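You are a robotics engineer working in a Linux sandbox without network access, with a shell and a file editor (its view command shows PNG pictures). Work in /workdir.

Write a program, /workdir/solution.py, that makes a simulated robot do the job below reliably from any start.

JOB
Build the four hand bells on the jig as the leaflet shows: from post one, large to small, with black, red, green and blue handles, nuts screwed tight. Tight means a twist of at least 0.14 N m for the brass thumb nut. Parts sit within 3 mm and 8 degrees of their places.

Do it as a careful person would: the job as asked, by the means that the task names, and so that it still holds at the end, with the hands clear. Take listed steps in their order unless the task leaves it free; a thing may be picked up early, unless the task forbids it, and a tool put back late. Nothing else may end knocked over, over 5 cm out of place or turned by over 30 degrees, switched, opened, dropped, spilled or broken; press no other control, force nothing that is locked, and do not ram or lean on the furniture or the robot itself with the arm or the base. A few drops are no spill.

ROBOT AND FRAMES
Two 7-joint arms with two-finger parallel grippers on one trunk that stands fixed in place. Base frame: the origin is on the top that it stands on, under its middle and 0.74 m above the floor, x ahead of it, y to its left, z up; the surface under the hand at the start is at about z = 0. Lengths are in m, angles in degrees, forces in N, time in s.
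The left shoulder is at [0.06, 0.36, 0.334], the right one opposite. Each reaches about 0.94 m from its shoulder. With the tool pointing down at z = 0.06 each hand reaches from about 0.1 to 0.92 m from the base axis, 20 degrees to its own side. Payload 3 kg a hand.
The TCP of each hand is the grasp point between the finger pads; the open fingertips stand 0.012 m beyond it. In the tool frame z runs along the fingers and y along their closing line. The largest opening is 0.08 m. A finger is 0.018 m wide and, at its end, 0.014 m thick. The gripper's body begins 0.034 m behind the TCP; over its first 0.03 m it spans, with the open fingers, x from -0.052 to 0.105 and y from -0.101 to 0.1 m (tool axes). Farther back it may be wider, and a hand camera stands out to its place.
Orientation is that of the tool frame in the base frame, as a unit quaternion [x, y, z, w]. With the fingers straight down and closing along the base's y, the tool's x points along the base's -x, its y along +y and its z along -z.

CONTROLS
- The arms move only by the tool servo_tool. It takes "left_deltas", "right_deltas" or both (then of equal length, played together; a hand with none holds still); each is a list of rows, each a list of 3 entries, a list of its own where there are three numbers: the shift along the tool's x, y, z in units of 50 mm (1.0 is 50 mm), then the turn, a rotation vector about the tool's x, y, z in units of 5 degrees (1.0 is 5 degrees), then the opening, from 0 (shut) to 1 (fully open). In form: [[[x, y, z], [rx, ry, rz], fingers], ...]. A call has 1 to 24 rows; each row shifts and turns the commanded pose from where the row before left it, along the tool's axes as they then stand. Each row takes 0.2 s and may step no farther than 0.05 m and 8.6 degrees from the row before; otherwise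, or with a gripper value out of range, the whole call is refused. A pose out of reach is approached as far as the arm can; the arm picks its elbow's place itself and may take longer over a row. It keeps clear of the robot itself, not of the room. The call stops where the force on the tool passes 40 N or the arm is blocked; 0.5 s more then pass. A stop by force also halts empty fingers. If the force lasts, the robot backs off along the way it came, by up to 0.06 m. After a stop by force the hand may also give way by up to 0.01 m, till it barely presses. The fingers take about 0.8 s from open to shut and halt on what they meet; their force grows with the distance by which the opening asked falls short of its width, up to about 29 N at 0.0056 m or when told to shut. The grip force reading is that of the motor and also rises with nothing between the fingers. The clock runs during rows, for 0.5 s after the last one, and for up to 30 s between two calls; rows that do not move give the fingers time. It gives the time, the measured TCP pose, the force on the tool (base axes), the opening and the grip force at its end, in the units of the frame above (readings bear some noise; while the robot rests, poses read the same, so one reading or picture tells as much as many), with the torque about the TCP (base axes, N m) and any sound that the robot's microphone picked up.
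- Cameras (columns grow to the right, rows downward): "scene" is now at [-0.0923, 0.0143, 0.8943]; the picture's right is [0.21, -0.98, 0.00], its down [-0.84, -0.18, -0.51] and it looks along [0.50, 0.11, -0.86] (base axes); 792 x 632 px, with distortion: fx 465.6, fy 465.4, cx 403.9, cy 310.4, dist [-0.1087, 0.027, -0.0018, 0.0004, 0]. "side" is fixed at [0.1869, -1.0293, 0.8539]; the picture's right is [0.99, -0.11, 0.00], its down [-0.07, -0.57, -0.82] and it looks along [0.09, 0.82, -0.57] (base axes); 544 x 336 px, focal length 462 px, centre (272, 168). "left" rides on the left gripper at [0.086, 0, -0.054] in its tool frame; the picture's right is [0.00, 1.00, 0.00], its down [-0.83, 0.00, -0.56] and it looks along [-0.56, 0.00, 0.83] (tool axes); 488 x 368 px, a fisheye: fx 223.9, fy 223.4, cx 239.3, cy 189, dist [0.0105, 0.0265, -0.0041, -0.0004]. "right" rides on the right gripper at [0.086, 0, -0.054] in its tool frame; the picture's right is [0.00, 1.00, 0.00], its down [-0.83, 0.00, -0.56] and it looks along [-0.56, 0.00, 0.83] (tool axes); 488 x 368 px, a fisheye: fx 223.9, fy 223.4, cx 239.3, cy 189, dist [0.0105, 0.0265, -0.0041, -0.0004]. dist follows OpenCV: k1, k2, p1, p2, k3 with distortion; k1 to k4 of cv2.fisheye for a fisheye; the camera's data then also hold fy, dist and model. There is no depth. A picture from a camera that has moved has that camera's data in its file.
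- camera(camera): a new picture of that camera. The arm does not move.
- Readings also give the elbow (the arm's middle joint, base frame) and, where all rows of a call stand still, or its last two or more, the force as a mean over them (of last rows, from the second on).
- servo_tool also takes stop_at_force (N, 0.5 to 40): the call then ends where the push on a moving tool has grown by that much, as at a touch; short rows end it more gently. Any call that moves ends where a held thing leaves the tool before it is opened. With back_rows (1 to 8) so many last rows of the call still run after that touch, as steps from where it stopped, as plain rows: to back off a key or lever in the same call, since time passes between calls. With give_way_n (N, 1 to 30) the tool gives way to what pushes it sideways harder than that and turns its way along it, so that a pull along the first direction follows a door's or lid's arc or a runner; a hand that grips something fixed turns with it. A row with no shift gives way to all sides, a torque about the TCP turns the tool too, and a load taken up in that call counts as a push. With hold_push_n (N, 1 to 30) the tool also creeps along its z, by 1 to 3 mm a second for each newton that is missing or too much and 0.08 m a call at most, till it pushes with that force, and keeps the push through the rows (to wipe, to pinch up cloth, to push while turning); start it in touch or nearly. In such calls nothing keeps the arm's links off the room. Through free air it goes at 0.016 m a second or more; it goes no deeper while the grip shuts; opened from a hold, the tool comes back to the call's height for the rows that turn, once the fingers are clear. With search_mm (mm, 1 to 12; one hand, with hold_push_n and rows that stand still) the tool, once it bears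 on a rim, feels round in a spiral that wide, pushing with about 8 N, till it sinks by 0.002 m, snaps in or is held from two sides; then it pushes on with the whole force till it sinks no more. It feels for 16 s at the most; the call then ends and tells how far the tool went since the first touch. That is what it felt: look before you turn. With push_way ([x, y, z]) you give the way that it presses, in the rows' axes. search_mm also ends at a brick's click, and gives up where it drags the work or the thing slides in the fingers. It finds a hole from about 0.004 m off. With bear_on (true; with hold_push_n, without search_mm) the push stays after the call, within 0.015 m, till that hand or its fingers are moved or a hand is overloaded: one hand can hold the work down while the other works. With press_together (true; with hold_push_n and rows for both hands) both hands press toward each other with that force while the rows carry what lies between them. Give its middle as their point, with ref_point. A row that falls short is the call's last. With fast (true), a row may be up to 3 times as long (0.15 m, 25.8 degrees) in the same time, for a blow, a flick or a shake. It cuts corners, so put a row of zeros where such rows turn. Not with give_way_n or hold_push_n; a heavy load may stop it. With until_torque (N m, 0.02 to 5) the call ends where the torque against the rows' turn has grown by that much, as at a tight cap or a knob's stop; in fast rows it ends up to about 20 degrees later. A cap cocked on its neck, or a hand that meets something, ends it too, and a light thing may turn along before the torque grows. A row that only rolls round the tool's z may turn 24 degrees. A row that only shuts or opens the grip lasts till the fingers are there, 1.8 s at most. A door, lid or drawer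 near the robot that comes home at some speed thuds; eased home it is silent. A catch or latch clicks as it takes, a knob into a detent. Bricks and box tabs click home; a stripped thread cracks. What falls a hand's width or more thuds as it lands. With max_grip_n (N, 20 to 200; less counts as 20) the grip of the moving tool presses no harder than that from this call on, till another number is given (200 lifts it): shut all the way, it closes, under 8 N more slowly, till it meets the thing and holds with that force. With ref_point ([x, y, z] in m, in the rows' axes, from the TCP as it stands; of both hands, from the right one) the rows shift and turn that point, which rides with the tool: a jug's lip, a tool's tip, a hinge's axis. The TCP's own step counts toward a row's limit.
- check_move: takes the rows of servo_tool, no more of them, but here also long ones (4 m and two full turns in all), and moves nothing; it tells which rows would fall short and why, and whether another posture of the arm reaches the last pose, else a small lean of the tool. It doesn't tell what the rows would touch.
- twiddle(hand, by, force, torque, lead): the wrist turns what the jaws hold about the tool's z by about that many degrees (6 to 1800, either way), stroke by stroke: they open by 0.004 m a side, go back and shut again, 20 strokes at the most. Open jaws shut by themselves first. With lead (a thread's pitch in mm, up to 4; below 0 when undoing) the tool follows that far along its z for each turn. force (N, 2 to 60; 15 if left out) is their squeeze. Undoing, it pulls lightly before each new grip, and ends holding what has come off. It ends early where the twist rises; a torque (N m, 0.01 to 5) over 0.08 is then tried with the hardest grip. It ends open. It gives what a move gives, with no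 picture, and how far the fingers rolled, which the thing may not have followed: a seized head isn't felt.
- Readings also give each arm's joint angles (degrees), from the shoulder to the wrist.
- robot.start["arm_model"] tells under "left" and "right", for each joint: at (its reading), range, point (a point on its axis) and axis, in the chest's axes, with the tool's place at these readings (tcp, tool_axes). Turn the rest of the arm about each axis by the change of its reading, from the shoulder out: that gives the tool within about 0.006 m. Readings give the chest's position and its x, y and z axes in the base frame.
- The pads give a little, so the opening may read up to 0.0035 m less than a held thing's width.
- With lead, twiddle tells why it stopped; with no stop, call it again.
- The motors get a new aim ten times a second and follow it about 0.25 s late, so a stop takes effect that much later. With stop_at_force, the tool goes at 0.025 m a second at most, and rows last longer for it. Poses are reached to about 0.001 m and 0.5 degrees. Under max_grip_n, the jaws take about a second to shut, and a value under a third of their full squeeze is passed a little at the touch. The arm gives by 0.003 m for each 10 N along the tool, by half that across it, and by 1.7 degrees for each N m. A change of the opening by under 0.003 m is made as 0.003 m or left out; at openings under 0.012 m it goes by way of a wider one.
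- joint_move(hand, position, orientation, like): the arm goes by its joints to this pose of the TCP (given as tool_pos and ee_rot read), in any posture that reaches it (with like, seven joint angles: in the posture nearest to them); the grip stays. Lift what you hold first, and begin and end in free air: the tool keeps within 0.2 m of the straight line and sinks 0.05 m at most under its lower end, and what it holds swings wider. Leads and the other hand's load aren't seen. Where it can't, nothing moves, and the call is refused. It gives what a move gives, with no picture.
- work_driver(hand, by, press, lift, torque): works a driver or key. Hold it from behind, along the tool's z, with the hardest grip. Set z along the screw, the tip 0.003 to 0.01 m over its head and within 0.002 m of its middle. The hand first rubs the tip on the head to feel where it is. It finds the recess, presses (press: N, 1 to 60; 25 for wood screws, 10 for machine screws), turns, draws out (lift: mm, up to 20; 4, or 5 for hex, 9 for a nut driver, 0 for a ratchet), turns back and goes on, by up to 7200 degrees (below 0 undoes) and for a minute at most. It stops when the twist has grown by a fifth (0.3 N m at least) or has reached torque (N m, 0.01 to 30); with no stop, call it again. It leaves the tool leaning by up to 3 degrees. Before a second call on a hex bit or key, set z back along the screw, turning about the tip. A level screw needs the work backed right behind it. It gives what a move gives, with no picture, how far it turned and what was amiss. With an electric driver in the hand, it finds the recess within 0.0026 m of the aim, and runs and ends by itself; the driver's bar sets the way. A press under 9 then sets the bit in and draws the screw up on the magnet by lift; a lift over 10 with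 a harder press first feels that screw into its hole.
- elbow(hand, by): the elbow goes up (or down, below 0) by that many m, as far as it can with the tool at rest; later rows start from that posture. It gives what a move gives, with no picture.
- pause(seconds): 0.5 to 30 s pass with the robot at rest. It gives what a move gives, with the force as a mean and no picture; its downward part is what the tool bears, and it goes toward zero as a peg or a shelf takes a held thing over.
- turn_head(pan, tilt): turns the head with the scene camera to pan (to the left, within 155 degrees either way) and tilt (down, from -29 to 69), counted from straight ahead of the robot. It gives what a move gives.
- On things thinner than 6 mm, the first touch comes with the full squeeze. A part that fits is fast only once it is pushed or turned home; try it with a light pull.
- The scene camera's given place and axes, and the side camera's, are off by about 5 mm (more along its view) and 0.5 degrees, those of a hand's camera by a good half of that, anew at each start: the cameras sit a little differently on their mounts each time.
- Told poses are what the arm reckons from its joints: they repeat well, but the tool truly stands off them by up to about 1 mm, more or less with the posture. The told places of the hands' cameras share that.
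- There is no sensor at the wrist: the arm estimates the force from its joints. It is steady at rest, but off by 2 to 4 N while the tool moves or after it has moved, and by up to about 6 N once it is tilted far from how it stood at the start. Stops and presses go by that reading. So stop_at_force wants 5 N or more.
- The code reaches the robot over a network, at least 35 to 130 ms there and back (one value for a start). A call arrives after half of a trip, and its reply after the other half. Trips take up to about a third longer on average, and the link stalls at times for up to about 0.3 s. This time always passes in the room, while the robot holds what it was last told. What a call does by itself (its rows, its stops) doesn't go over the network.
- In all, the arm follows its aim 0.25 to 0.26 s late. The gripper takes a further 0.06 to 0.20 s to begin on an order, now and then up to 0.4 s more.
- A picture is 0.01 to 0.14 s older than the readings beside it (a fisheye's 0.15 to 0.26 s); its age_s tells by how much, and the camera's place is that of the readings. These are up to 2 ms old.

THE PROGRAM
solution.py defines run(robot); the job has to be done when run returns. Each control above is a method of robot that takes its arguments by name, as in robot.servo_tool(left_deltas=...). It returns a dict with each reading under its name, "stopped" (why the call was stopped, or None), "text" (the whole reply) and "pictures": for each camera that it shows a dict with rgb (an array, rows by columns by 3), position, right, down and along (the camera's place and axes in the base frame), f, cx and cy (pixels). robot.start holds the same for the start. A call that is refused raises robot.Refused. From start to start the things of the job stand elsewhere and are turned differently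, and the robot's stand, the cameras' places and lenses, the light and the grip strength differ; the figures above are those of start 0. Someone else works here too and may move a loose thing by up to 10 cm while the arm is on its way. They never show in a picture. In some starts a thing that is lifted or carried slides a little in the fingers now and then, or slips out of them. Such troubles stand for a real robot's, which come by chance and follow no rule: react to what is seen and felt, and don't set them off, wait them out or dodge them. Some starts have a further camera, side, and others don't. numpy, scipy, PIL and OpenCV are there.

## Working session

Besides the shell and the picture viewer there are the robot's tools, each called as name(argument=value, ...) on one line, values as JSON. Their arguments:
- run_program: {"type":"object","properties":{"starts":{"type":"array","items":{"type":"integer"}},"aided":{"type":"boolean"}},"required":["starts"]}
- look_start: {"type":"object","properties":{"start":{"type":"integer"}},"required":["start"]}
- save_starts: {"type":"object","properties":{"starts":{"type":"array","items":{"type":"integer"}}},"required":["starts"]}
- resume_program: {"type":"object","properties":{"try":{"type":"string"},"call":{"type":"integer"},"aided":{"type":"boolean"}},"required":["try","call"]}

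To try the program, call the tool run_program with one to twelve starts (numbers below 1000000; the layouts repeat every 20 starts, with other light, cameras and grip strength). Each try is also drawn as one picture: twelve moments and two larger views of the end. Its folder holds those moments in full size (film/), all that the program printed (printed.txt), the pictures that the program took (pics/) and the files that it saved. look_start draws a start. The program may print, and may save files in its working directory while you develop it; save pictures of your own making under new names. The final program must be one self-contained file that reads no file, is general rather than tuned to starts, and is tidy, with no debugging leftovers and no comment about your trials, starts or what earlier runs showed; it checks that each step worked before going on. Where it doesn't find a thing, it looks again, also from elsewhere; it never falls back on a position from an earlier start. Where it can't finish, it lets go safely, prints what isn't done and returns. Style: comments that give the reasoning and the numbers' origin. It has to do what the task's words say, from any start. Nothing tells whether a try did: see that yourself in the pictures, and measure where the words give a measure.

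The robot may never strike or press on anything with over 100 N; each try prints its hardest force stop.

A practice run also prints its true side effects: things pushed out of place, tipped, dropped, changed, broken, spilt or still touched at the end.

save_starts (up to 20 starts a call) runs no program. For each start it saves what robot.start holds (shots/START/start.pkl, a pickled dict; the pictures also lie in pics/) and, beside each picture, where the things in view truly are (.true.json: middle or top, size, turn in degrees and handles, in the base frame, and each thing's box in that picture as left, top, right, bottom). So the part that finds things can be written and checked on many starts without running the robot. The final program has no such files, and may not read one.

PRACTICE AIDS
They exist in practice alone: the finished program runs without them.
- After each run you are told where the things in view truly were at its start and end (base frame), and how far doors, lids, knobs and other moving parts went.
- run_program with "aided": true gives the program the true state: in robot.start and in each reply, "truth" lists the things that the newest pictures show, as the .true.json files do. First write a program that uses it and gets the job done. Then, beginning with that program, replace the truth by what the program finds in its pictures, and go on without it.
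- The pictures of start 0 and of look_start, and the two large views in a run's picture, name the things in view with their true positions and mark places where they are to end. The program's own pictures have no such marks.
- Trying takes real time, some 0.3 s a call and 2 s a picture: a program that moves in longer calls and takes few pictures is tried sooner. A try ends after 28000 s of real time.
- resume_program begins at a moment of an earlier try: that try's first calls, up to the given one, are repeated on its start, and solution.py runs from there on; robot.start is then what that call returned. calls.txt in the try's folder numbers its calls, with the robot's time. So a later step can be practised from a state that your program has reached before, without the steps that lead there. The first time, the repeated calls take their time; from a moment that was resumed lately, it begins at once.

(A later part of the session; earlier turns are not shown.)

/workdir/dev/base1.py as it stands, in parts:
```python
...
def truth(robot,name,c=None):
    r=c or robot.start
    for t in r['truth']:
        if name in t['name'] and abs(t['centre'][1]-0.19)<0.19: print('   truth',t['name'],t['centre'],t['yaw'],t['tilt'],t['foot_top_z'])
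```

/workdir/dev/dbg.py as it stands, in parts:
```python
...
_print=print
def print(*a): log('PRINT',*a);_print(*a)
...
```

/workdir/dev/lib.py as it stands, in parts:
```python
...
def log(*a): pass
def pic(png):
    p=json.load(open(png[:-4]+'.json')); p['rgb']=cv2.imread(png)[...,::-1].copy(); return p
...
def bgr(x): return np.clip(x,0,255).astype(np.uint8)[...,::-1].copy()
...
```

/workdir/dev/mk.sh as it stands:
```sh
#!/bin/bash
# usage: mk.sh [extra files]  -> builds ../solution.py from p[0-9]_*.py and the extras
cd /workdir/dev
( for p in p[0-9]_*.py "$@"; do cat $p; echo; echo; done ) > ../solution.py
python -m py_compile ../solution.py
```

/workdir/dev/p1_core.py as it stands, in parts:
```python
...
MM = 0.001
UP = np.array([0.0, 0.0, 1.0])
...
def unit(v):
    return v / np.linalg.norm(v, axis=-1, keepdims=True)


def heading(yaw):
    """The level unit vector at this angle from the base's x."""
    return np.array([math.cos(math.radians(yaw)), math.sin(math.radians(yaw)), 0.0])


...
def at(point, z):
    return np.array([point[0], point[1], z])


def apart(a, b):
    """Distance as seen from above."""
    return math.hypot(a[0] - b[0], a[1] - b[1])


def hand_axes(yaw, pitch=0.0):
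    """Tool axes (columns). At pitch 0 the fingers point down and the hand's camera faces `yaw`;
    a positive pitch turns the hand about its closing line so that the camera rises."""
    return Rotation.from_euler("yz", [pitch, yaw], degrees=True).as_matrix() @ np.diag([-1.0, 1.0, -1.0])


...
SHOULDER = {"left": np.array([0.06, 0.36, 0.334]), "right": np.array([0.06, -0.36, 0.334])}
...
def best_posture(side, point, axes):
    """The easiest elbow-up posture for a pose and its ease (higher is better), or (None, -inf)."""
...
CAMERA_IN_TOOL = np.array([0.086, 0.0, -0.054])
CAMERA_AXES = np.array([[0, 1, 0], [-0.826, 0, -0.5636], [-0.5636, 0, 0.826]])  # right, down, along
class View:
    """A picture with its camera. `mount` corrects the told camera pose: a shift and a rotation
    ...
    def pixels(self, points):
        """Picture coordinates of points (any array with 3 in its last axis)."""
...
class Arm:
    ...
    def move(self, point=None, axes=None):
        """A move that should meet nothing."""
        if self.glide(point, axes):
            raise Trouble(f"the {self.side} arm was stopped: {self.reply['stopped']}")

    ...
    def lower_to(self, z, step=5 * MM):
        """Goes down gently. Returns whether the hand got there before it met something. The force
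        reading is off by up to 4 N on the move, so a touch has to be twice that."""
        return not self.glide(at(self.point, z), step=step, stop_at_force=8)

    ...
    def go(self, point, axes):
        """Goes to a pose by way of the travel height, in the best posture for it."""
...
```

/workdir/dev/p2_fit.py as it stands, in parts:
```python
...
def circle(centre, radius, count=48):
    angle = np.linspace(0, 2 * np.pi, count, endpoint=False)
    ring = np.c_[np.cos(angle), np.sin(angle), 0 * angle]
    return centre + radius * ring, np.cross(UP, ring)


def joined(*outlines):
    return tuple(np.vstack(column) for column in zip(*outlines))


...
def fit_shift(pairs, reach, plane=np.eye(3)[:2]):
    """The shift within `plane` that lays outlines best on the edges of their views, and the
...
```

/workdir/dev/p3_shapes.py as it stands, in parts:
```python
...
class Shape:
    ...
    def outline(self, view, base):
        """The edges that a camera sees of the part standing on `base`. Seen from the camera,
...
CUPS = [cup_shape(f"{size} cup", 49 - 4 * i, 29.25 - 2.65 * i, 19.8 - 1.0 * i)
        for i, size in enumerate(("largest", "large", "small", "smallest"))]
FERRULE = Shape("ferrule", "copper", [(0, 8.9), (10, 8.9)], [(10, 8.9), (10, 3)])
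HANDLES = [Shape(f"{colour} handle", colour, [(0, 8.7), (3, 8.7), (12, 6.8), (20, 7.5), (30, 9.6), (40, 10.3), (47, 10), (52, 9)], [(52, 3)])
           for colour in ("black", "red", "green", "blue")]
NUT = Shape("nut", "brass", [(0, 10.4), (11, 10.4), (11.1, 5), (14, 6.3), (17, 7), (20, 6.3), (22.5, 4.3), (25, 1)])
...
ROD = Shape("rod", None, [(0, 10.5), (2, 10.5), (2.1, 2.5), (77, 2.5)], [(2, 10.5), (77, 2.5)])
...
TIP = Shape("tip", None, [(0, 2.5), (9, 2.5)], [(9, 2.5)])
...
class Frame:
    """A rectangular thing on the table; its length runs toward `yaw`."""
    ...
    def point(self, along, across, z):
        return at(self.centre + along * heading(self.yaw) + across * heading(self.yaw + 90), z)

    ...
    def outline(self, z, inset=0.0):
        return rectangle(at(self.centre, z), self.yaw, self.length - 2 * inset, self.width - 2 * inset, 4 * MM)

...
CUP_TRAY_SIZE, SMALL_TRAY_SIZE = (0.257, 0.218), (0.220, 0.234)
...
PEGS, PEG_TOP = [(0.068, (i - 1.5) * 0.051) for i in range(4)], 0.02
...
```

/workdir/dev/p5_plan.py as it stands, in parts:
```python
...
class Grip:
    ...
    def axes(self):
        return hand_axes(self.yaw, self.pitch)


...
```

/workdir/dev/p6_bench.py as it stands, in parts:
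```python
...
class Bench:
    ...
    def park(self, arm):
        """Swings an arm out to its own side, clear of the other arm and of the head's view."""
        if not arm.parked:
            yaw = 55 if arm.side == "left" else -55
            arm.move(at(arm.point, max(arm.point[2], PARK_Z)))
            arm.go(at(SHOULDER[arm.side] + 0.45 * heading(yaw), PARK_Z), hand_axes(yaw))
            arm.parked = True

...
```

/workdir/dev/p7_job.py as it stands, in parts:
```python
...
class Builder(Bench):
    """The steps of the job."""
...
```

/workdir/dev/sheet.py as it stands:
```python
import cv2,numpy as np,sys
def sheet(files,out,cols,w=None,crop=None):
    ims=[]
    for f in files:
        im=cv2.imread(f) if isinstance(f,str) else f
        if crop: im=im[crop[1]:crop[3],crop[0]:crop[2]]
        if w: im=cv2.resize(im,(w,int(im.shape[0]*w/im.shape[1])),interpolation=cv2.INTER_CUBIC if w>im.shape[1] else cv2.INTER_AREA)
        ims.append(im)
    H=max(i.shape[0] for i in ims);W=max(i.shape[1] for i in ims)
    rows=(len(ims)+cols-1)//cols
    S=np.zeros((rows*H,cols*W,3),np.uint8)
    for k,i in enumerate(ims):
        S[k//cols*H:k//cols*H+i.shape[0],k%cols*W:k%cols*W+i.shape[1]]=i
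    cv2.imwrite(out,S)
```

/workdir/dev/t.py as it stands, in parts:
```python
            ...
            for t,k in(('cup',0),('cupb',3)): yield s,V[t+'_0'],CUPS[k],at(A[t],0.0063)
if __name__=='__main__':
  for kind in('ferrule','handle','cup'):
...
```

```bash
cd /workdir/runs/013_start0; grep -v ' rod 0\.' log.txt | cut -c1-230 | grep -v 'stock' | head -120; grep ' rod 0\.' log.txt | awk '{printf "%s ",$4}' | cut -c1-300
```

```text
c23 p5 mounts {"left": [0.0021169570773713012, -0.002579626767451725, 0.005900303184435295, 0.001073402205782268, -0.00023506940594345815, -0.0028177551784911597], "right": [0.0, 0.0, 0.0, 0.0, 0.0, 0.0]}
c41 p9 mounts {"left": [0.0021169570773713012, -0.002579626767451725, 0.005900303184435295, 0.001073402205782268, -0.00023506940594345815, -0.0028177551784911597], "right": [0.0004014274549844836, 0.00265915425517209, -0.004199997
c49 p11 jig (295.5,191.0,0.0) -90.0000
c63 p14 hover rod@(430.5,419.8,46.0) rod@(429.4,420.8,46.0) 0.6969 <l (430.5,419.8,105.0) y270 p30 o12 m105>
c68 p14 gap rod@(429.4,420.8,46.0) 0.0047 <l (429.4,420.8,105.0) y270 p30 o12 m105>
c72 p15 aim 0 (295.5,309.5,70.0) (0.0,-3.7,0.0) 0.6792
c75 p15 peck 0 (-0.4,-0.4,-7.5) None
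c76 p15 down (-0.5,-3.7,-0.0) None
c80 p16 confirm rod@(295.5,305.8,70.0) rod@(295.2,306.0,70.0) 0.5975 <l (295.4,309.5,128.8) y360 p30 o12 m117>
c92 p19 hover rod@(428.6,470.3,46.0) rod@(429.3,469.4,46.0) 0.5297 <l (428.6,470.3,105.0) y30 p-15 o12 m111>
c97 p19 gap rod@(429.3,469.4,46.0) 0.0047 <l (429.3,469.4,105.0) y30 p-15 o12 m111>
c101 p20 aim 1 (295.5,230.5,70.0) (0.5,-2.3,0.0) 0.5817
c105 p20 peck 0 (0.3,-0.2,-8.0) None
c106 p20 down (0.7,-2.7,-0.1) None
c110 p21 confirm rod@(296.0,228.2,70.0) rod@(295.8,228.4,70.0) 0.4428 <l (295.2,231.1,128.8) y120 p-15 o12 m94>
c122 p24 hover rod@(430.1,519.9,46.0) rod@(429.7,520.0,46.0) 0.6767 <l (430.1,519.9,105.0) y240 p0 o12 m117>
c127 p24 gap rod@(429.7,520.0,46.0) 0.0047 <l (429.7,520.0,105.0) y240 p0 o12 m117>
c131 p25 aim 2 (295.5,151.5,70.0) (-0.3,0.7,0.0) 0.6598
c135 p25 peck 0 (0.3,-0.7,-7.2) None
c136 p25 down (-0.0,-0.2,-0.1) None
c140 p26 confirm rod@(295.2,152.2,70.0) rod@(295.3,151.3,70.0) 0.3461 <l (295.6,151.7,128.9) y240 p0 o12 m84>
c140 p26 PRINT the rod is not on post 3; trying again
c153 p29 hover rod@(430.4,569.7,46.0) rod@(429.5,569.3,46.0) 0.4083 <l (430.4,569.7,105.0) y0 p0 o12 m117>
c153 p29 PRINT the rod is not where it was seen; trying again
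c166 p32 hover rod@(430.3,569.8,46.0) rod@(429.8,569.7,46.0) 0.4490 <l (430.3,569.8,105.0) y30 p0 o12 m117>
c166 p32 PRINT the rod is not where it was seen; trying again
c179 p35 hover rod@(430.3,569.7,46.0) rod@(429.9,569.9,46.0) 0.5340 <l (430.3,569.7,105.0) y60 p0 o12 m117>
c184 p35 gap rod@(429.9,569.9,46.0) 0.0047 <l (429.9,569.9,105.0) y60 p0 o12 m117>
c188 p36 aim 2 (295.5,151.5,70.0) (1.4,0.6,0.0) 0.2957
c188 p36 PRINT post 3 is not where it was seen; trying again
c190 p36 set_down <l (434.6,334.5,59.4) y340 p0 o12 m422> rod@(434.5,334.5,0.5)
c193 p36 STOP servo_tool stopped in row 3 (left hand): the force on the tool changed by as much as was asked; the commanded pose now lies on the row's line, as far along as the tool got
c285 p58 PRINT no rod is within reach; trying again
c379 p80 PRINT no rod is within reach; trying again
c473 p102 PRINT no rod is within reach; trying again
c567 p124 PRINT no rod is within reach; trying again
c661 p146 PRINT no rod is within reach; trying again
c755 p168 PRINT no rod is within reach; trying again
c849 p190 PRINT no rod is within reach; trying again
c943 p212 PRINT no rod is within reach; trying again
c1037 p234 PRINT no rod is within reach; trying again
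c1131 p256 PRINT no rod is within reach; trying again
c1225 p278 PRINT no rod is within reach; trying again
c1319 p300 PRINT no rod is within reach; trying again
c1335 p303 hover largest cup@(350.1,446.7,6.0) largest cup@(349.6,446.4,6.0) 0.6871 <l (350.1,446.7,41.0) y300 p30 o12 m94>
c1340 p303 gap largest cup@(349.6,446.4,6.0) 0.0409 <l (349.6,446.4,41.0) y300 p30 o12 m94>
c1344 p304 aim 0 (295.2,306.0,147.0) (-1.0,0.3,0.0) 0.4709
c1348 p304 peck 0 (0.2,-0.7,-7.9) None
c1349 p304 down (-1.0,-0.3,-1.0) None
c1353 p305 confirm largest cup@(294.2,306.3,26.0) largest cup@(296.2,306.2,26.0) 0.5338 <l (295.6,306.1,120.0) y15 p30 o12 m107>
c1365 p308 hover large cup@(280.4,525.6,6.0) large cup@(279.2,525.7,6.0) 0.5622 <l (280.4,525.6,37.0) y225 p-15 o12 m98>
c1370 p308 gap large cup@(279.2,525.7,6.0) 0.0386 <l (279.2,525.7,37.0) y225 p-15 o12 m98>
c1374 p309 aim 1 (295.8,228.4,147.0) (-0.3,-0.1,0.0) 0.5834
c1378 p309 peck 0 (-0.6,-0.7,-8.1) None
c1379 p309 down (-0.8,-0.8,-1.3) None
c1383 p310 confirm large cup@(295.5,228.3,30.0) large cup@(295.1,229.1,30.0) 0.4100 <l (295.6,228.5,120.0) y150 p-15 o12 m103>
c1397 p313 hover ferrule@(354.7,-77.8,6.0) ferrule@(354.6,-76.9,6.0) 0.7194 <r (354.7,-77.8,19.5) y225 p0 o12 m110>
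c1402 p313 gap ferrule@(354.6,-76.9,6.0) 0.0184 <r (354.6,-76.9,19.5) y225 p0 o12 m110>
c1406 p314 aim 0 (295.2,306.0,147.0) (0.8,1.7,0.0) 0.5563
c1409 p314 STOP servo_tool stopped in row 6 (right hand): the force on the tool changed by as much as was asked; the commanded pose now lies on the row's line, as far along as the tool got
c1409 p314 peck 0 (-0.0,0.8,0.6) stopped in row 6 (right hand): the force on the tool changed by as much as was asked; the commanded pose now lies on the row's line, as far along as the tool got
c1413 p314 STOP servo_tool stopped in row 6 (right hand): the force on the tool changed by as much as was asked; the commanded pose now lies on the row's line, as far along as the tool got
c1413 p314 peck 1 (2.1,1.8,-0.3) stopped in row 6 (right hand): the force on the tool changed by as much as was asked; the commanded pose now lies on the row's line, as far along as the tool got
c1416 p314 peck 2 (-1.0,-0.5,-7.9) None
c1417 p314 down (0.2,1.0,-1.0) None
c1421 p315 confirm ferrule@(296.0,307.7,75.0) ferrule@(295.7,306.0,75.0) 0.8346 <r (295.2,306.0,120.0) y45 p0 o12 m116>
c1433 p318 hover ferrule@(304.4,-131.7,6.0) ferrule@(304.8,-130.7,6.0) 0.7933 <r (304.4,-131.7,19.5) y75 p0 o12 m114>
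c1438 p318 gap ferrule@(304.8,-130.7,6.0) 0.0182 <r (304.8,-130.7,19.5) y75 p0 o12 m114>
c1442 p319 aim 1 (295.8,228.4,147.0) (-0.7,1.0,0.0) 0.5520
c1445 p319 peck 0 (0.1,-0.0,-7.8) None
c1446 p319 down (-0.6,1.2,-0.1) None
c1450 p320 confirm ferrule@(295.1,229.4,75.0) ferrule@(294.9,229.3,75.0) 0.8292 <r (296.0,228.6,120.0) y45 p0 o12 m116>
c1462 p323 hover black handle@(230.5,-251.0,0.0) black handle@(232.0,-249.6,0.0) 0.6537 <r (230.5,-251.0,40.0) y60 p45 o12 m94>
c1467 p323 gap black handle@(232.0,-249.6,0.0) 0.0215 <r (232.0,-249.6,40.0) y60 p45 o12 m94>
c1471 p324 aim 0 (295.2,306.0,147.0) (-0.3,1.1,0.0) 0.6644
c1474 p324 peck 0 (0.1,-0.3,-8.4) None
c1475 p324 down (0.1,1.0,-0.2) None
c1479 p325 confirm black handle@(294.9,307.1,85.0) black handle@(294.1,307.3,85.0) 0.6830 <r (295.2,306.0,124.2) y0 p45 o12 m107>
c1500 p330 hover red handle@(411.5,-64.1,6.0) red handle@(409.8,-62.4,6.0) 0.7343 <r (411.5,-64.1,46.0) y0 p0 o12 m117>
c1505 p330 gap red handle@(409.8,-62.4,6.0) 0.0203 <r (409.8,-62.4,46.0) y0 p0 o12 m117>
c1509 p331 aim 1 (295.8,228.4,147.0) (0.2,0.7,0.0) 0.5911
c1513 p331 peck 0 (0.2,0.0,-7.1) None
c1514 p331 down (0.5,0.9,0.3) None
c1518 p332 confirm red handle@(296.0,229.1,85.0) red handle@(296.4,229.9,85.0) 0.6497 <r (296.1,228.7,124.6) y45 p0 o12 m116>
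c1530 p335 hover nut@(259.5,-96.5,6.0) nut@(255.6,-90.7,6.0) 0.0477 <r (259.5,-96.5,19.5) y0 p0 o12 m117>
c1530 p335 PRINT the nut is not where it was seen; trying again
c1543 p338 hover nut@(252.0,-154.0,6.0) nut@(253.3,-152.7,6.0) 0.5166 <r (252.0,-154.0,21.4) y90 p15 o6 m100>
c1548 p338 gap nut@(253.3,-152.7,6.0) 0.0196 <r (253.3,-152.7,21.4) y90 p15 o6 m100>
c1552 p339 aim 0 (295.2,306.0,147.0) (-0.6,1.6,0.0) 0.7830
c1555 p339 STOP servo_tool stopped in row 6 (right hand): the force on the tool changed by as much as was asked; the commanded pose now lies on the row's line, as far along as the tool got
c1555 p339 peck 0 (0.4,0.2,0.3) stopped in row 6 (right hand): the force on the tool changed by as much as was asked; the commanded pose now lies on the row's line, as far along as the tool got
c1558 p339 peck 1 (1.5,-0.1,-5.3) None
c1558 p339 down (0.9,1.5,0.2) None
c1562 p340 confirm nut@(294.6,307.6,141.5) nut@(295.2,307.4,141.5) 0.7480 <r (295.0,306.0,156.8) y0 p15 o12 m120>
c1563 p340 cpu 169.6039
0.0463 0.0294 0.0365 0.0452 0.5500 0.5427 0.5145 0.4537 0.1590 0.4860 0.5060 0.5719 0.1659 0.1088 0.5308 0.5856 0.1594 0.1236 0.1661 0.5514 0.1576 0.1127 0.1645 0.5579 0.1542 0.1174 0.1648 0.5855 0.1519 0.1100 0.1648 0.2071 0.1609 0.1153 0.1618 0.2006 0.1644 0.1039 0.1640 0.1898 0.1593 0.1272 0.1676
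```

```bash
cd /workdir/runs/013_start0; ls pics | sed -n '1,8p;24,28p'; grep stock log.txt | sed -n '1,3p' | cut -c1-300;  grep stock log.txt | tail -2 | cut -c1-400; tail -3 calls.txt | cut -c1-400; cd ../../dev; cat > show.py <<'E'
import sys,glob
from lib import *
def pics(d): return sorted(glob.glob(f'/workdir/runs/{d}/pics/*.png'),key=lambda f:(int(f.split('/')[-1].split('_')[0]),f))
def nth(d,n):
    P=[f for f in pics(d) if not f.split('/')[-1].startswith('000_')]
    return P[n-1]
def mounts(d):
    l=[l for l in open(f'/workdir/runs/{d}/log.txt') if ' mounts ' in l][-1]
    return {k:np.array(v) for k,v in json.loads(l.split('mounts ')[1]).items()}
def view(d,n):
    f=nth(d,n);side=f[:-4].split('_')[-1]
    return View(pic(f),mounts(d).get(side,np.zeros(6)))
def crop(v,c,r=70,k=3,outline=None):
    im=cv2.resize(bgr(v.rgb),None,fx=k,fy=k,interpolation=cv2.INTER_CUBIC)
    if outline is not None:
        for u in v.pixels(outline[0]): cv2.circle(im,tuple(((u+.5)*k-.5).round().astype(int)),1,(0,0,255),-1)
    u=(v.pixels(np.array(c,float))*k).astype(int);im=cv2.copyMakeBorder(im,r*k,r*k,r*k,r*k,0)
    return im[u[1]:u[1]+2*r*k,u[0]:u[0]+2*r*k]
if __name__=='__main__':
    ims=[]
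    for n in sys.argv[2:]:
        im=cv2.imread(nth(sys.argv[1],int(n)));cv2.putText(im,n,(5,20),0,0.7,(0,255,255),2);ims.append(im)
    sheet(ims,'a.png',3,488)
E
python show.py 013_start0 14 15 16 20 21 26 29 36 304 314 335 339
```

```text
000_left.json
000_left.png
000_right.json
000_right.png
000_scene.json
000_scene.png
000_side.json
000_side.png
045_right.png
050_right.json
050_right.png
055_right.json
055_right.png
c23 p5 stock (390.0,494.0,0.0) -0.4000 small cup@(350.3,542.9,6.0) largest cup@(349.9,446.9,6.0)
c41 p9 stock (324.5,-123.0,0.0) -0.2000 nut@(259.0,-96.5,6.0) blue handle@(323.0,-195.0,6.0) nut@(358.7,-130.5,16.4)ax-91/90 green handle@(368.5,-212.0,6.0) nut@(268.0,-259.0,10.4)ax0/90 ferrule@(354.5,-79.0,6.0) black handle@(230.5,-251.0,0.0) nut@(246.4,-22.3,16.4)ax-129/90 ferrule@(303.9,-131.6,6
c59 p13 stock (336.5,494.5,0.0) 0.0000 small cup@(350.5,542.4,6.0) largest cup@(350.4,446.4,6.0) large cup@(280.3,525.8,6.0) smallest cup@(235.5,420.8,6.0) rod@(430.5,419.8,46.0) rod@(429.8,469.8,46.0) rod@(429.5,519.8,46.0) rod@(430.4,569.9,46.0)
c1526 p334 stock (324.5,-123.0,0.0) -0.2000 nut@(259.5,-96.5,6.0) blue handle@(323.0,-195.0,6.0) nut@(358.7,-130.5,16.4)ax-91/90 nut@(268.0,-259.5,10.4)ax0/90 green handle@(368.5,-212.0,6.0) nut@(245.8,-21.9,16.4)ax-126/90 ferrule@(202.2,-189.4,0.0) ferrule@(300.8,-51.1,6.0)
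c1539 p337 stock (324.0,-123.0,0.0) -0.2000 nut@(252.0,-154.0,6.0) nut@(358.7,-130.5,16.4)ax-91/90 blue handle@(322.5,-195.0,6.0) nut@(268.0,-259.0,10.4)ax0/90 green handle@(369.0,-212.0,6.0) nut@(246.9,-22.3,16.4)ax-129/90 ferrule@(300.5,-51.2,6.0) ferrule@(202.2,-189.3,0.0)
1561 1996.0 s servo_tool
1562 1996.4 s camera
1563 1997.4 s servo_tool
```

View /workdir/dev/a.png

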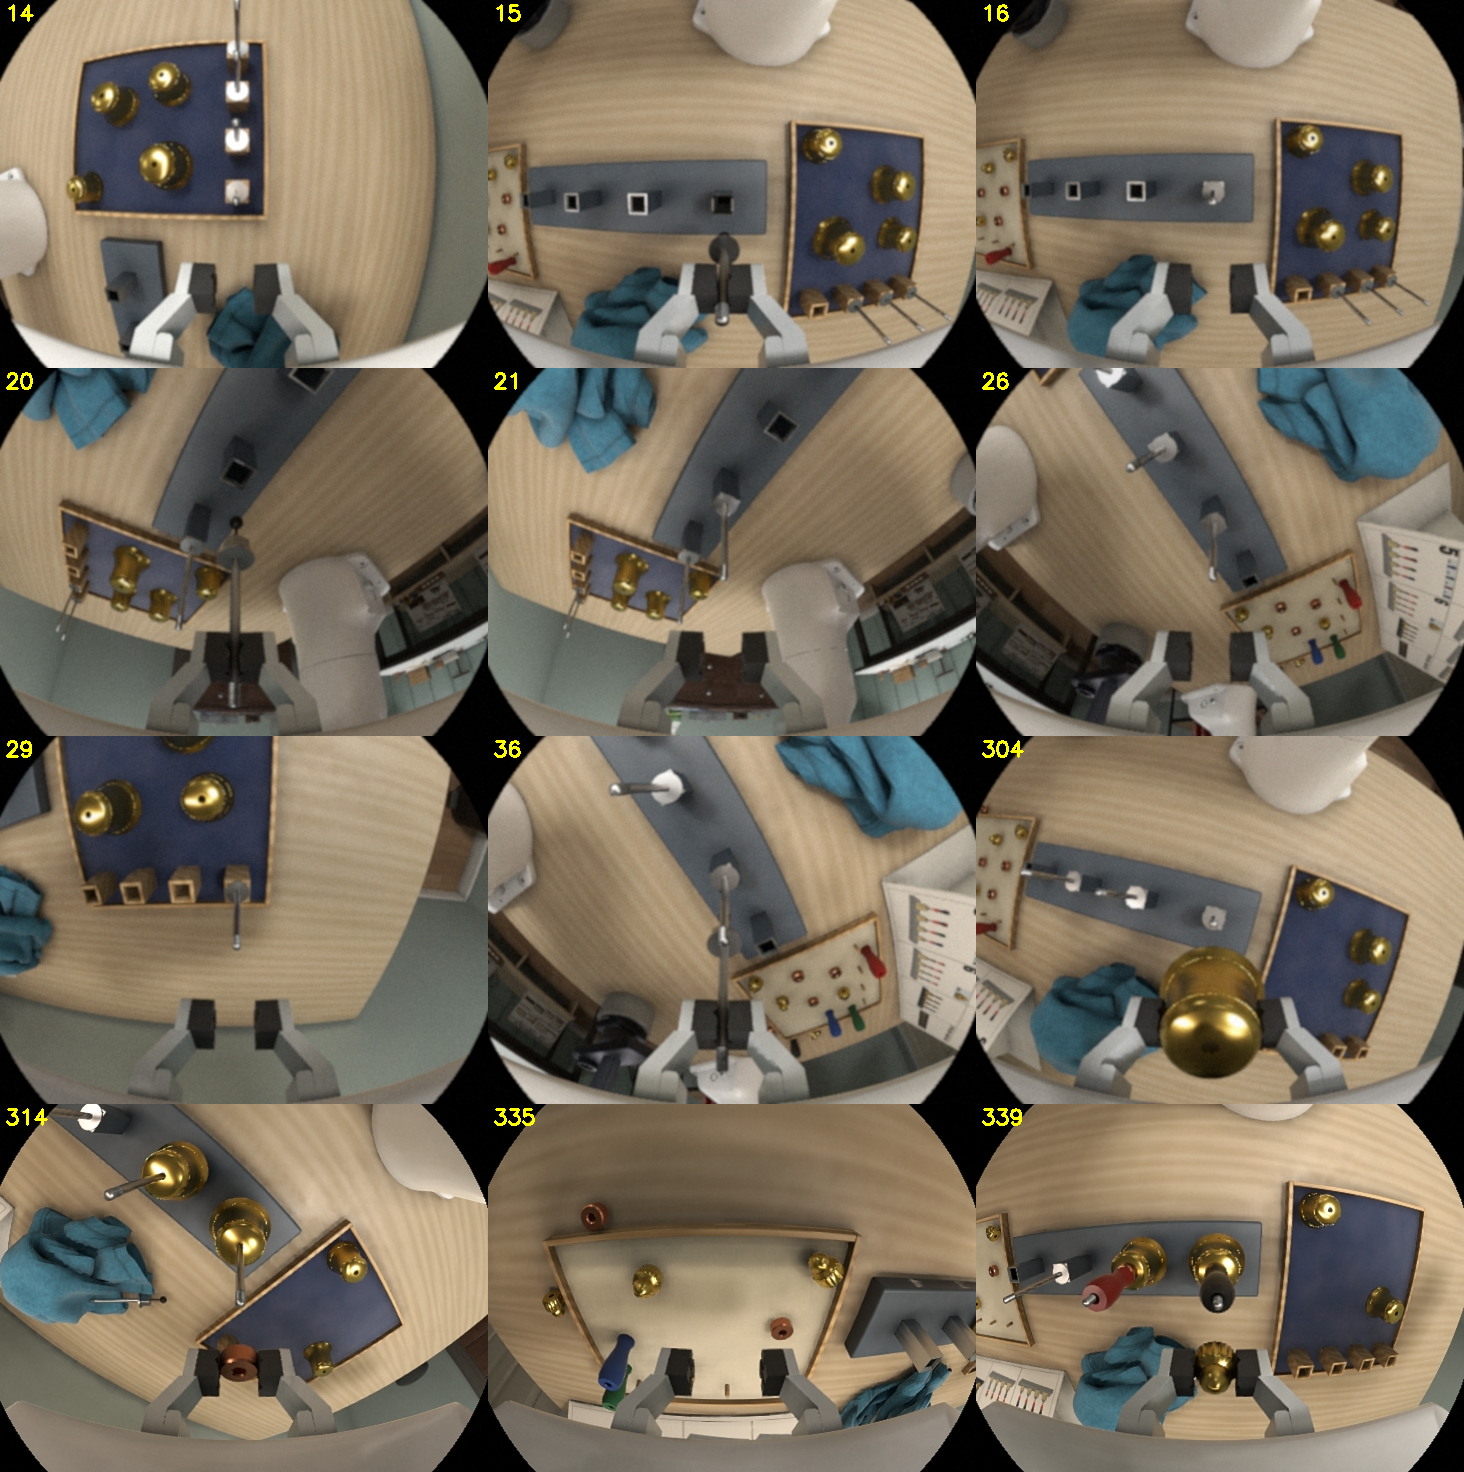

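```bash
cd /workdir/dev; grep -c nut ../runs/013_start0/truth.jsonl; cat > t3.py <<'E'
from show import *
d='013_start0'
TR={}
for l in open(f'/workdir/runs/{d}/truth.jsonl'):
    n,t=json.loads(l);TR[n]=t
ims=[]
for n,c,sh,z in((304,(295.2,306),ROD,70),(309,(295.8,228.4),ROD,70),(314,(295.2,306),CUPS[0],26),(319,(295.8,228.4),CUPS[1],30),(324,(295.2,306),FERRULE,75),(331,(295.8,228.4),FERRULE,75),(339,(295.2,306),HANDLES[0],85)):
    v=view(d,n);c=np.array([*c,147])*MM
    t=min([t for t in TR[n] if 'rod' in t['name']],key=lambda t:apart(t['centre'],c))
    c=at(t['centre'],0.147)
    o=joined(TIP.outline(v,c-0.009*UP),sh.outline(v,at(c,z*MM)))
    print(n,t['centre'],fit_shift([(v,TIP.outline(v,c-0.009*UP))],3*MM)[0]*1e3,fit_shift([(v,sh.outline(v,at(c,z*MM)))],3*MM)[0]*1e3,unit(at(c-v.eye,0)))
    ims.append(crop(v,c-0.01*UP,37,5,o))
v=view(d,338);b=np.array([253.3,-152.7,6])*MM;ims.append(crop(v,b+0.01*UP,37,5,NUT.outline(v,b)))
v=view(d,340);b=np.array([295.2,307.4,141.5])*MM;ims.append(crop(v,b+0.01*UP,37,5,NUT.outline(v,b)))
for n in(314,324,339):
    v=view(d,n);R=v.axes.T@CAMERA_AXES;ims.append(crop(v,v.eye-R@CAMERA_IN_TOOL,62,3))
sheet(ims,'a.png',4)
p=np.array([295.2,307.4,152.5])*MM
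for y in range(-180,180,30): print(y,best_posture('right',at(p,0.27),hand_axes(y)))
print(best_posture('right',at(p,0.27),hand_axes(0,15)))
E
python t3.py
```

```text
0
304 [0.295, 0.307, 0.102] [2.1 0.2 0. ] [-0.2 -0.9  0. ] [0.98 0.18 0.  ]
309 [0.295, 0.229, 0.102] [ 0.5 -0.7  0. ] [ 0.5 -0.6  0. ] [-0.84  0.54  0.  ]
314 [0.295, 0.307, 0.102] [1.  0.7 0. ] [-0.3 -0.3  0. ] [0.71 0.71 0.  ]
319 [0.295, 0.229, 0.102] [0.1 0.4 0. ] [-1.3 -0.3  0. ] [0.71 0.71 0.  ]
324 [0.295, 0.307, 0.102] [1.7 0.4 0. ] [ 0.4 -0.2  0. ] [-0.99 -0.16  0.  ]
331 [0.295, 0.229, 0.102] [0.9 0.6 0. ] [-0.9  1.1  0. ] [0.7  0.72 0.  ]
339 [0.295, 0.307, 0.102] [-1.6  0.6  0. ] [0.6 0.3 0. ] [1.   0.01 0.  ]
-180 (array([  72.04,   31.59,   -1.87,   82.75,    1.08,   65.68, -110.  ]), np.float64(39.4237190741013))
-150 (array([  72.04,   31.59,   -1.87,   82.75,    1.08,   65.68, -140.  ]), np.float64(39.4237190741013))
-120 (array([  72.04,   31.59,   -1.87,   82.75,    1.08,   65.68, -170.  ]), np.float64(38.4237190741013))
-90 (array([  30.1 ,   47.04,   58.66,   80.62,  -40.4 ,   74.66, -179.  ]), np.float64(11.295403203182694))
-60 (None, -inf)
-30 (array([108.67,  44.31, -53.96,  80.99,  36.23,  72.91,  82.  ]), np.float64(19.88711875042121))
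0 (array([72.04, 31.59, -1.87, 82.75,  1.08, 65.68, 70.  ]), np.float64(39.42371907410129))
30 (array([72.04, 31.59, -1.87, 82.75,  1.08, 65.68, 40.  ]), np.float64(39.42371907410129))
60 (array([72.04, 31.59, -1.87, 82.75,  1.08, 65.68, 10.  ]), np.float64(39.42371907410128))
90 (array([ 72.04,  31.59,  -1.87,  82.75,   1.08,  65.68, -20.  ]), np.float64(39.42371907410128))
120 (array([ 72.04,  31.59,  -1.87,  82.75,   1.08,  65.68, -50.  ]), np.float64(39.42371907410128))
150 (array([ 72.04,  31.59,  -1.87,  82.75,   1.08,  65.68, -80.  ]), np.float64(39.4237190741013))
(array([63.73, 35.93,  4.62, 75.33, 11.54, 74.92, 64.  ]), np.float64(37.691746534206935))
```

View /workdir/dev/a.png

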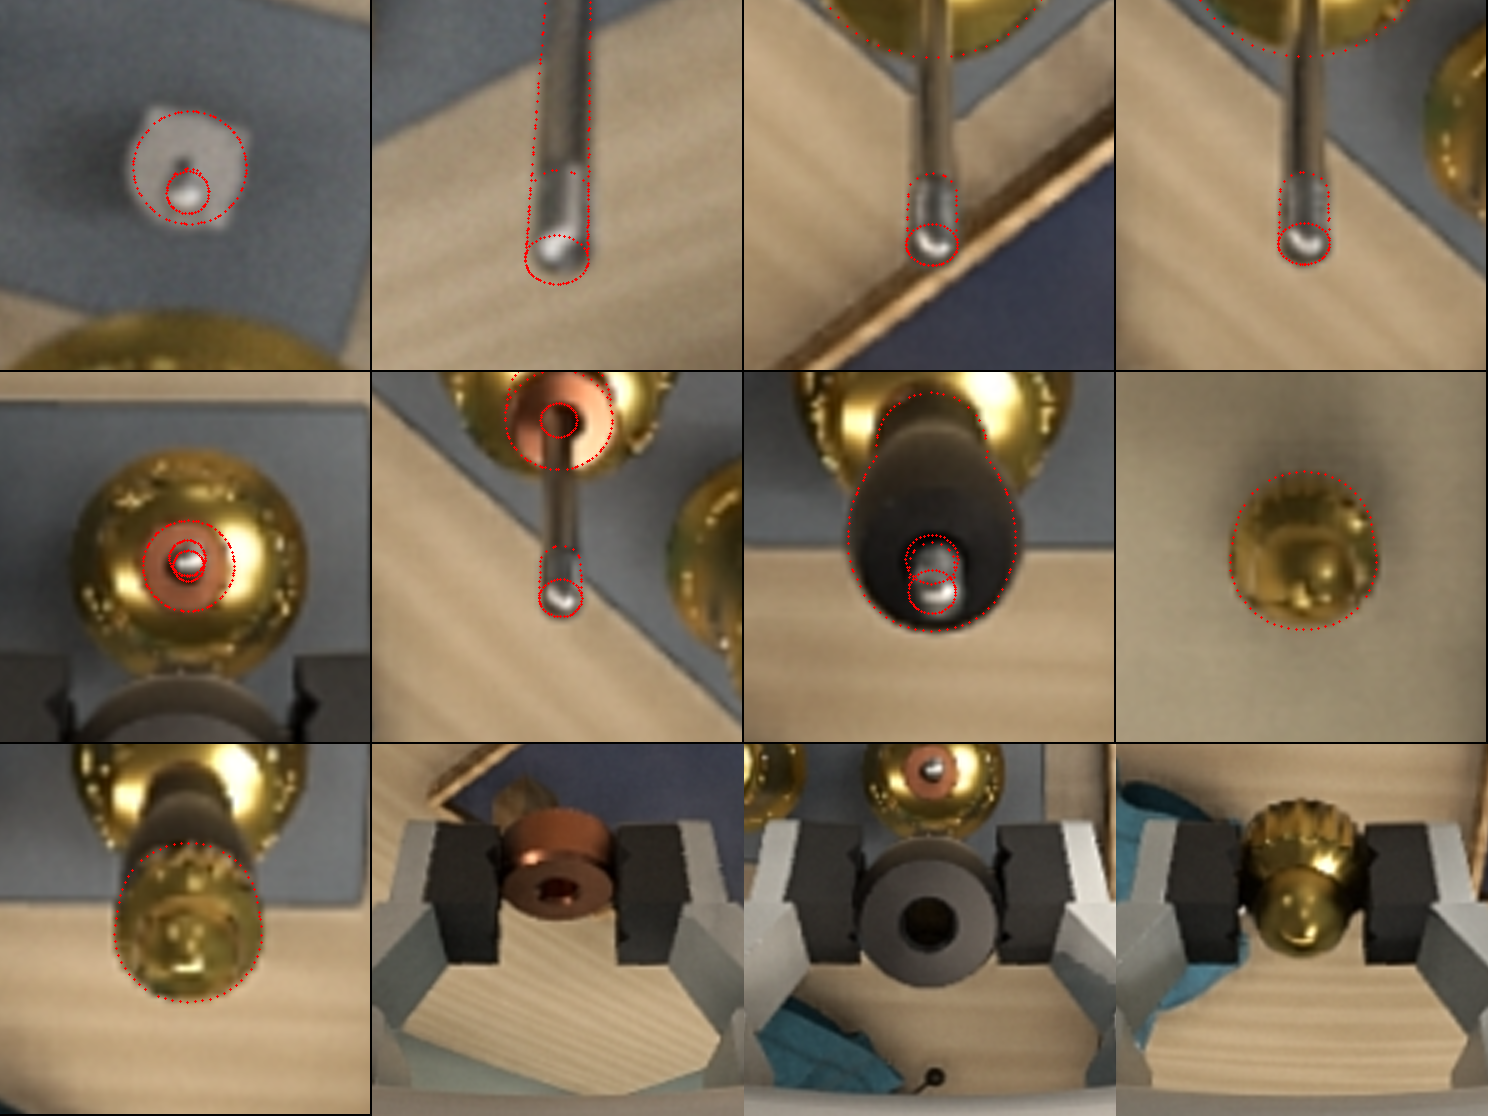

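```bash
cd /workdir/dev; cat > x.py <<'E'
def run(robot):
    b=Builder(robot);L,R=b.arms['left'],b.arms['right']
    b.park(L);b.park(R)
    p=np.array([0.2952,0.3074,0.27])
    for py in (55,90):
        L.go(at(SHOULDER['left']+0.45*heading(py),0.33),hand_axes(py))
        out=[]
        for y in (0,30,60,90,120,150,180):
            try: R.go(np.array([0.4,0,0.27]),hand_axes(y));R.go(p,hand_axes(y));out.append(f'{y}ok')
            except Trouble as e: out.append(f'{y}X')
        _print(py,*out)
    R.go(np.array([0.4,0,0.27]),hand_axes(60));L.go(at(SHOULDER['left']+0.45*heading(55),0.33),hand_axes(55))
    R.go(p,hand_axes(0,15));R.move(at(p,0.22));R.move(p)
    for y in (60,90,120):
        try:R.go(p,hand_axes(y));_print(y,'ok')
        except Trouble as e:_print(y,e)
    T=Frame(np.array([0.3245,-0.123,0]),-0.2,*SMALL_TRAY_SIZE)
    R.opening=0.0
    for name,q in (('table',np.array([0.2,0.0,0])),('floor',T.point(0.0,0.045,0)),('rim',T.point(0,0.1145,0)),('peg',T.point(*PEGS[1],0)),('plate',np.array([0.32,0.11,0]))):
        R.go(at(q,0.05),hand_axes(30));R.lower_to(0.0,step=1*MM)
        r=robot.pause(seconds=0.5);_print(name,r['right_tool_pos'],r['right_ft_force'])
        R.move(at(R.point,0.1))
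E
./mk.sh dbg.py x.py
```

```text
(no output)
```

run_program(starts=[0], aided=true)

```text
start 0: the program ran to its end; ended at 170 s after 107 calls; force stops 1, the hardest at 40 N; side effects: none; picture: runs/014_start0/film.png
truly, at the start (base frame, m): hand bell jig middle [0.295, 0.19, 0.035], turned -90.0 degrees; clapper rod middle [0.43, 0.57, 0.078], turned -90.0 degrees; bell cup middle [0.35, 0.447, 0.031], turned 90.0 degrees; copper ferrule middle [0.301, -0.051, 0.011], turned -50.0 degrees; black bell handle middle [0.232, -0.25, 0.026], turned 118.0 degrees; clapper rod middle [0.43, 0.52, 0.078], turned -90.0 degrees; bell cup middle [0.28, 0.526, 0.029], turned 17.0 degrees; copper ferrule middle [0.355, -0.078, 0.011], turned -146.0 degrees; red bell handle middle [0.41, -0.063, 0.032], turned -92.0 degrees; clapper rod middle [0.43, 0.47, 0.078], turned -90.0 degrees; bell cup middle [0.35, 0.543, 0.027], turned 90.0 degrees; copper ferrule middle [0.305, -0.131, 0.011], turned -7.0 degrees; green bell handle middle [0.369, -0.211, 0.032], turned 7.0 degrees; clapper rod middle [0.43, 0.42, 0.078], turned -90.0 degrees; bell cup middle [0.235, 0.421, 0.025], turned 58.0 degrees; copper ferrule middle [0.204, -0.189, 0.005], turned -171.0 degrees
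truly, at the end (base frame, m): hand bell jig middle [0.295, 0.19, 0.035], turned -90.0 degrees; clapper rod middle [0.43, 0.57, 0.078], turned -90.0 degrees; bell cup middle [0.35, 0.447, 0.031], turned 90.0 degrees; copper ferrule middle [0.301, -0.051, 0.011], turned -50.0 degrees; black bell handle middle [0.232, -0.25, 0.026], turned 118.0 degrees; clapper rod middle [0.43, 0.52, 0.078], turned -90.0 degrees; bell cup middle [0.28, 0.526, 0.029], turned 17.0 degrees; copper ferrule middle [0.355, -0.078, 0.011], turned -146.0 degrees; red bell handle middle [0.41, -0.063, 0.032], turned -92.0 degrees; clapper rod middle [0.43, 0.47, 0.078], turned -90.0 degrees; bell cup middle [0.35, 0.543, 0.027], turned 90.0 degrees; copper ferrule middle [0.305, -0.131, 0.011], turned -7.0 degrees; green bell handle middle [0.369, -0.211, 0.032], turned 7.0 degrees; clapper rod middle [0.43, 0.42, 0.078], turned -90.0 degrees; bell cup middle [0.235, 0.421, 0.025], turned 58.0 degrees; copper ferrule middle [0.204, -0.189, 0.005], turned -171.0 degrees
55 0X 30ok 60ok 90ok 120ok 150ok 180ok
90 0X 30ok 60X 90X 120ok 150ok 180ok
60 ok
90 ok
120 ok
table [0.2002, 0.0002, 0.0124] [1.2, 0.4, 0.8]
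floor [0.3248, -0.0781, 0.018] [0.6, 0.5, -0.3]
rim [0.3252, -0.0084, 0.0353] [0.4, -0.6, 1.0]
peg [0.3927, -0.1488, 0.0333] [-1.0, 0.8, 0.3]
plate [0.3201, 0.1103, 0.0356] [0.5, 0.6, 0.8]
```

```bash
cd /workdir/runs/014_start0; cut -c1-250 log.txt; cat calls.txt | awk '{printf "%s:%s ",$1,$4}' | cut -c1-1800
```

```text
1:servo_tool 2:joint_move 3:servo_tool 4:servo_tool 5:joint_move 6:servo_tool 7:joint_move 8:servo_tool 9:joint_move 10:servo_tool 11:joint_move 12:servo_tool 13:joint_move 14:servo_tool 15:joint_move 16:servo_tool 17:joint_move 18:servo_tool 19:joint_move 20:servo_tool 21:joint_move 22:servo_tool 23:joint_move 24:servo_tool 25:joint_move 26:servo_tool 27:joint_move 28:servo_tool 29:joint_move 30:servo_tool 31:joint_move 32:servo_tool 33:joint_move 34:servo_tool 35:joint_move 36:servo_tool 37:joint_move 38:servo_tool 39:joint_move 40:servo_tool 41:joint_move 42:servo_tool 43:joint_move 44:servo_tool 45:joint_move 46:servo_tool 47:joint_move 48:servo_tool 49:joint_move 50:servo_tool 51:joint_move 52:servo_tool 53:joint_move 54:servo_tool 55:joint_move 56:servo_tool 57:joint_move 58:servo_tool 59:joint_move 60:servo_tool 61:joint_move 62:servo_tool 63:joint_move 64:servo_tool 65:servo_tool 66:servo_tool 67:joint_move 68:servo_tool 69:joint_move 70:servo_tool 71:joint_move 72:servo_tool 73:joint_move 74:servo_tool 75:servo_tool 76:servo_tool 77:pause 78:servo_tool 79:servo_tool 80:joint_move 81:servo_tool 82:servo_tool 83:servo_tool 84:pause 85:servo_tool 86:servo_tool 87:joint_move 88:servo_tool 89:servo_tool 90:pause 91:servo_tool 92:servo_tool 93:joint_move 94:servo_tool 95:servo_tool 96:pause 97:servo_tool 98:servo_tool 99:joint_move 100:servo_tool 101:servo_tool 102:pause 103:servo_tool cut: log.txt: No such file or directory
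```

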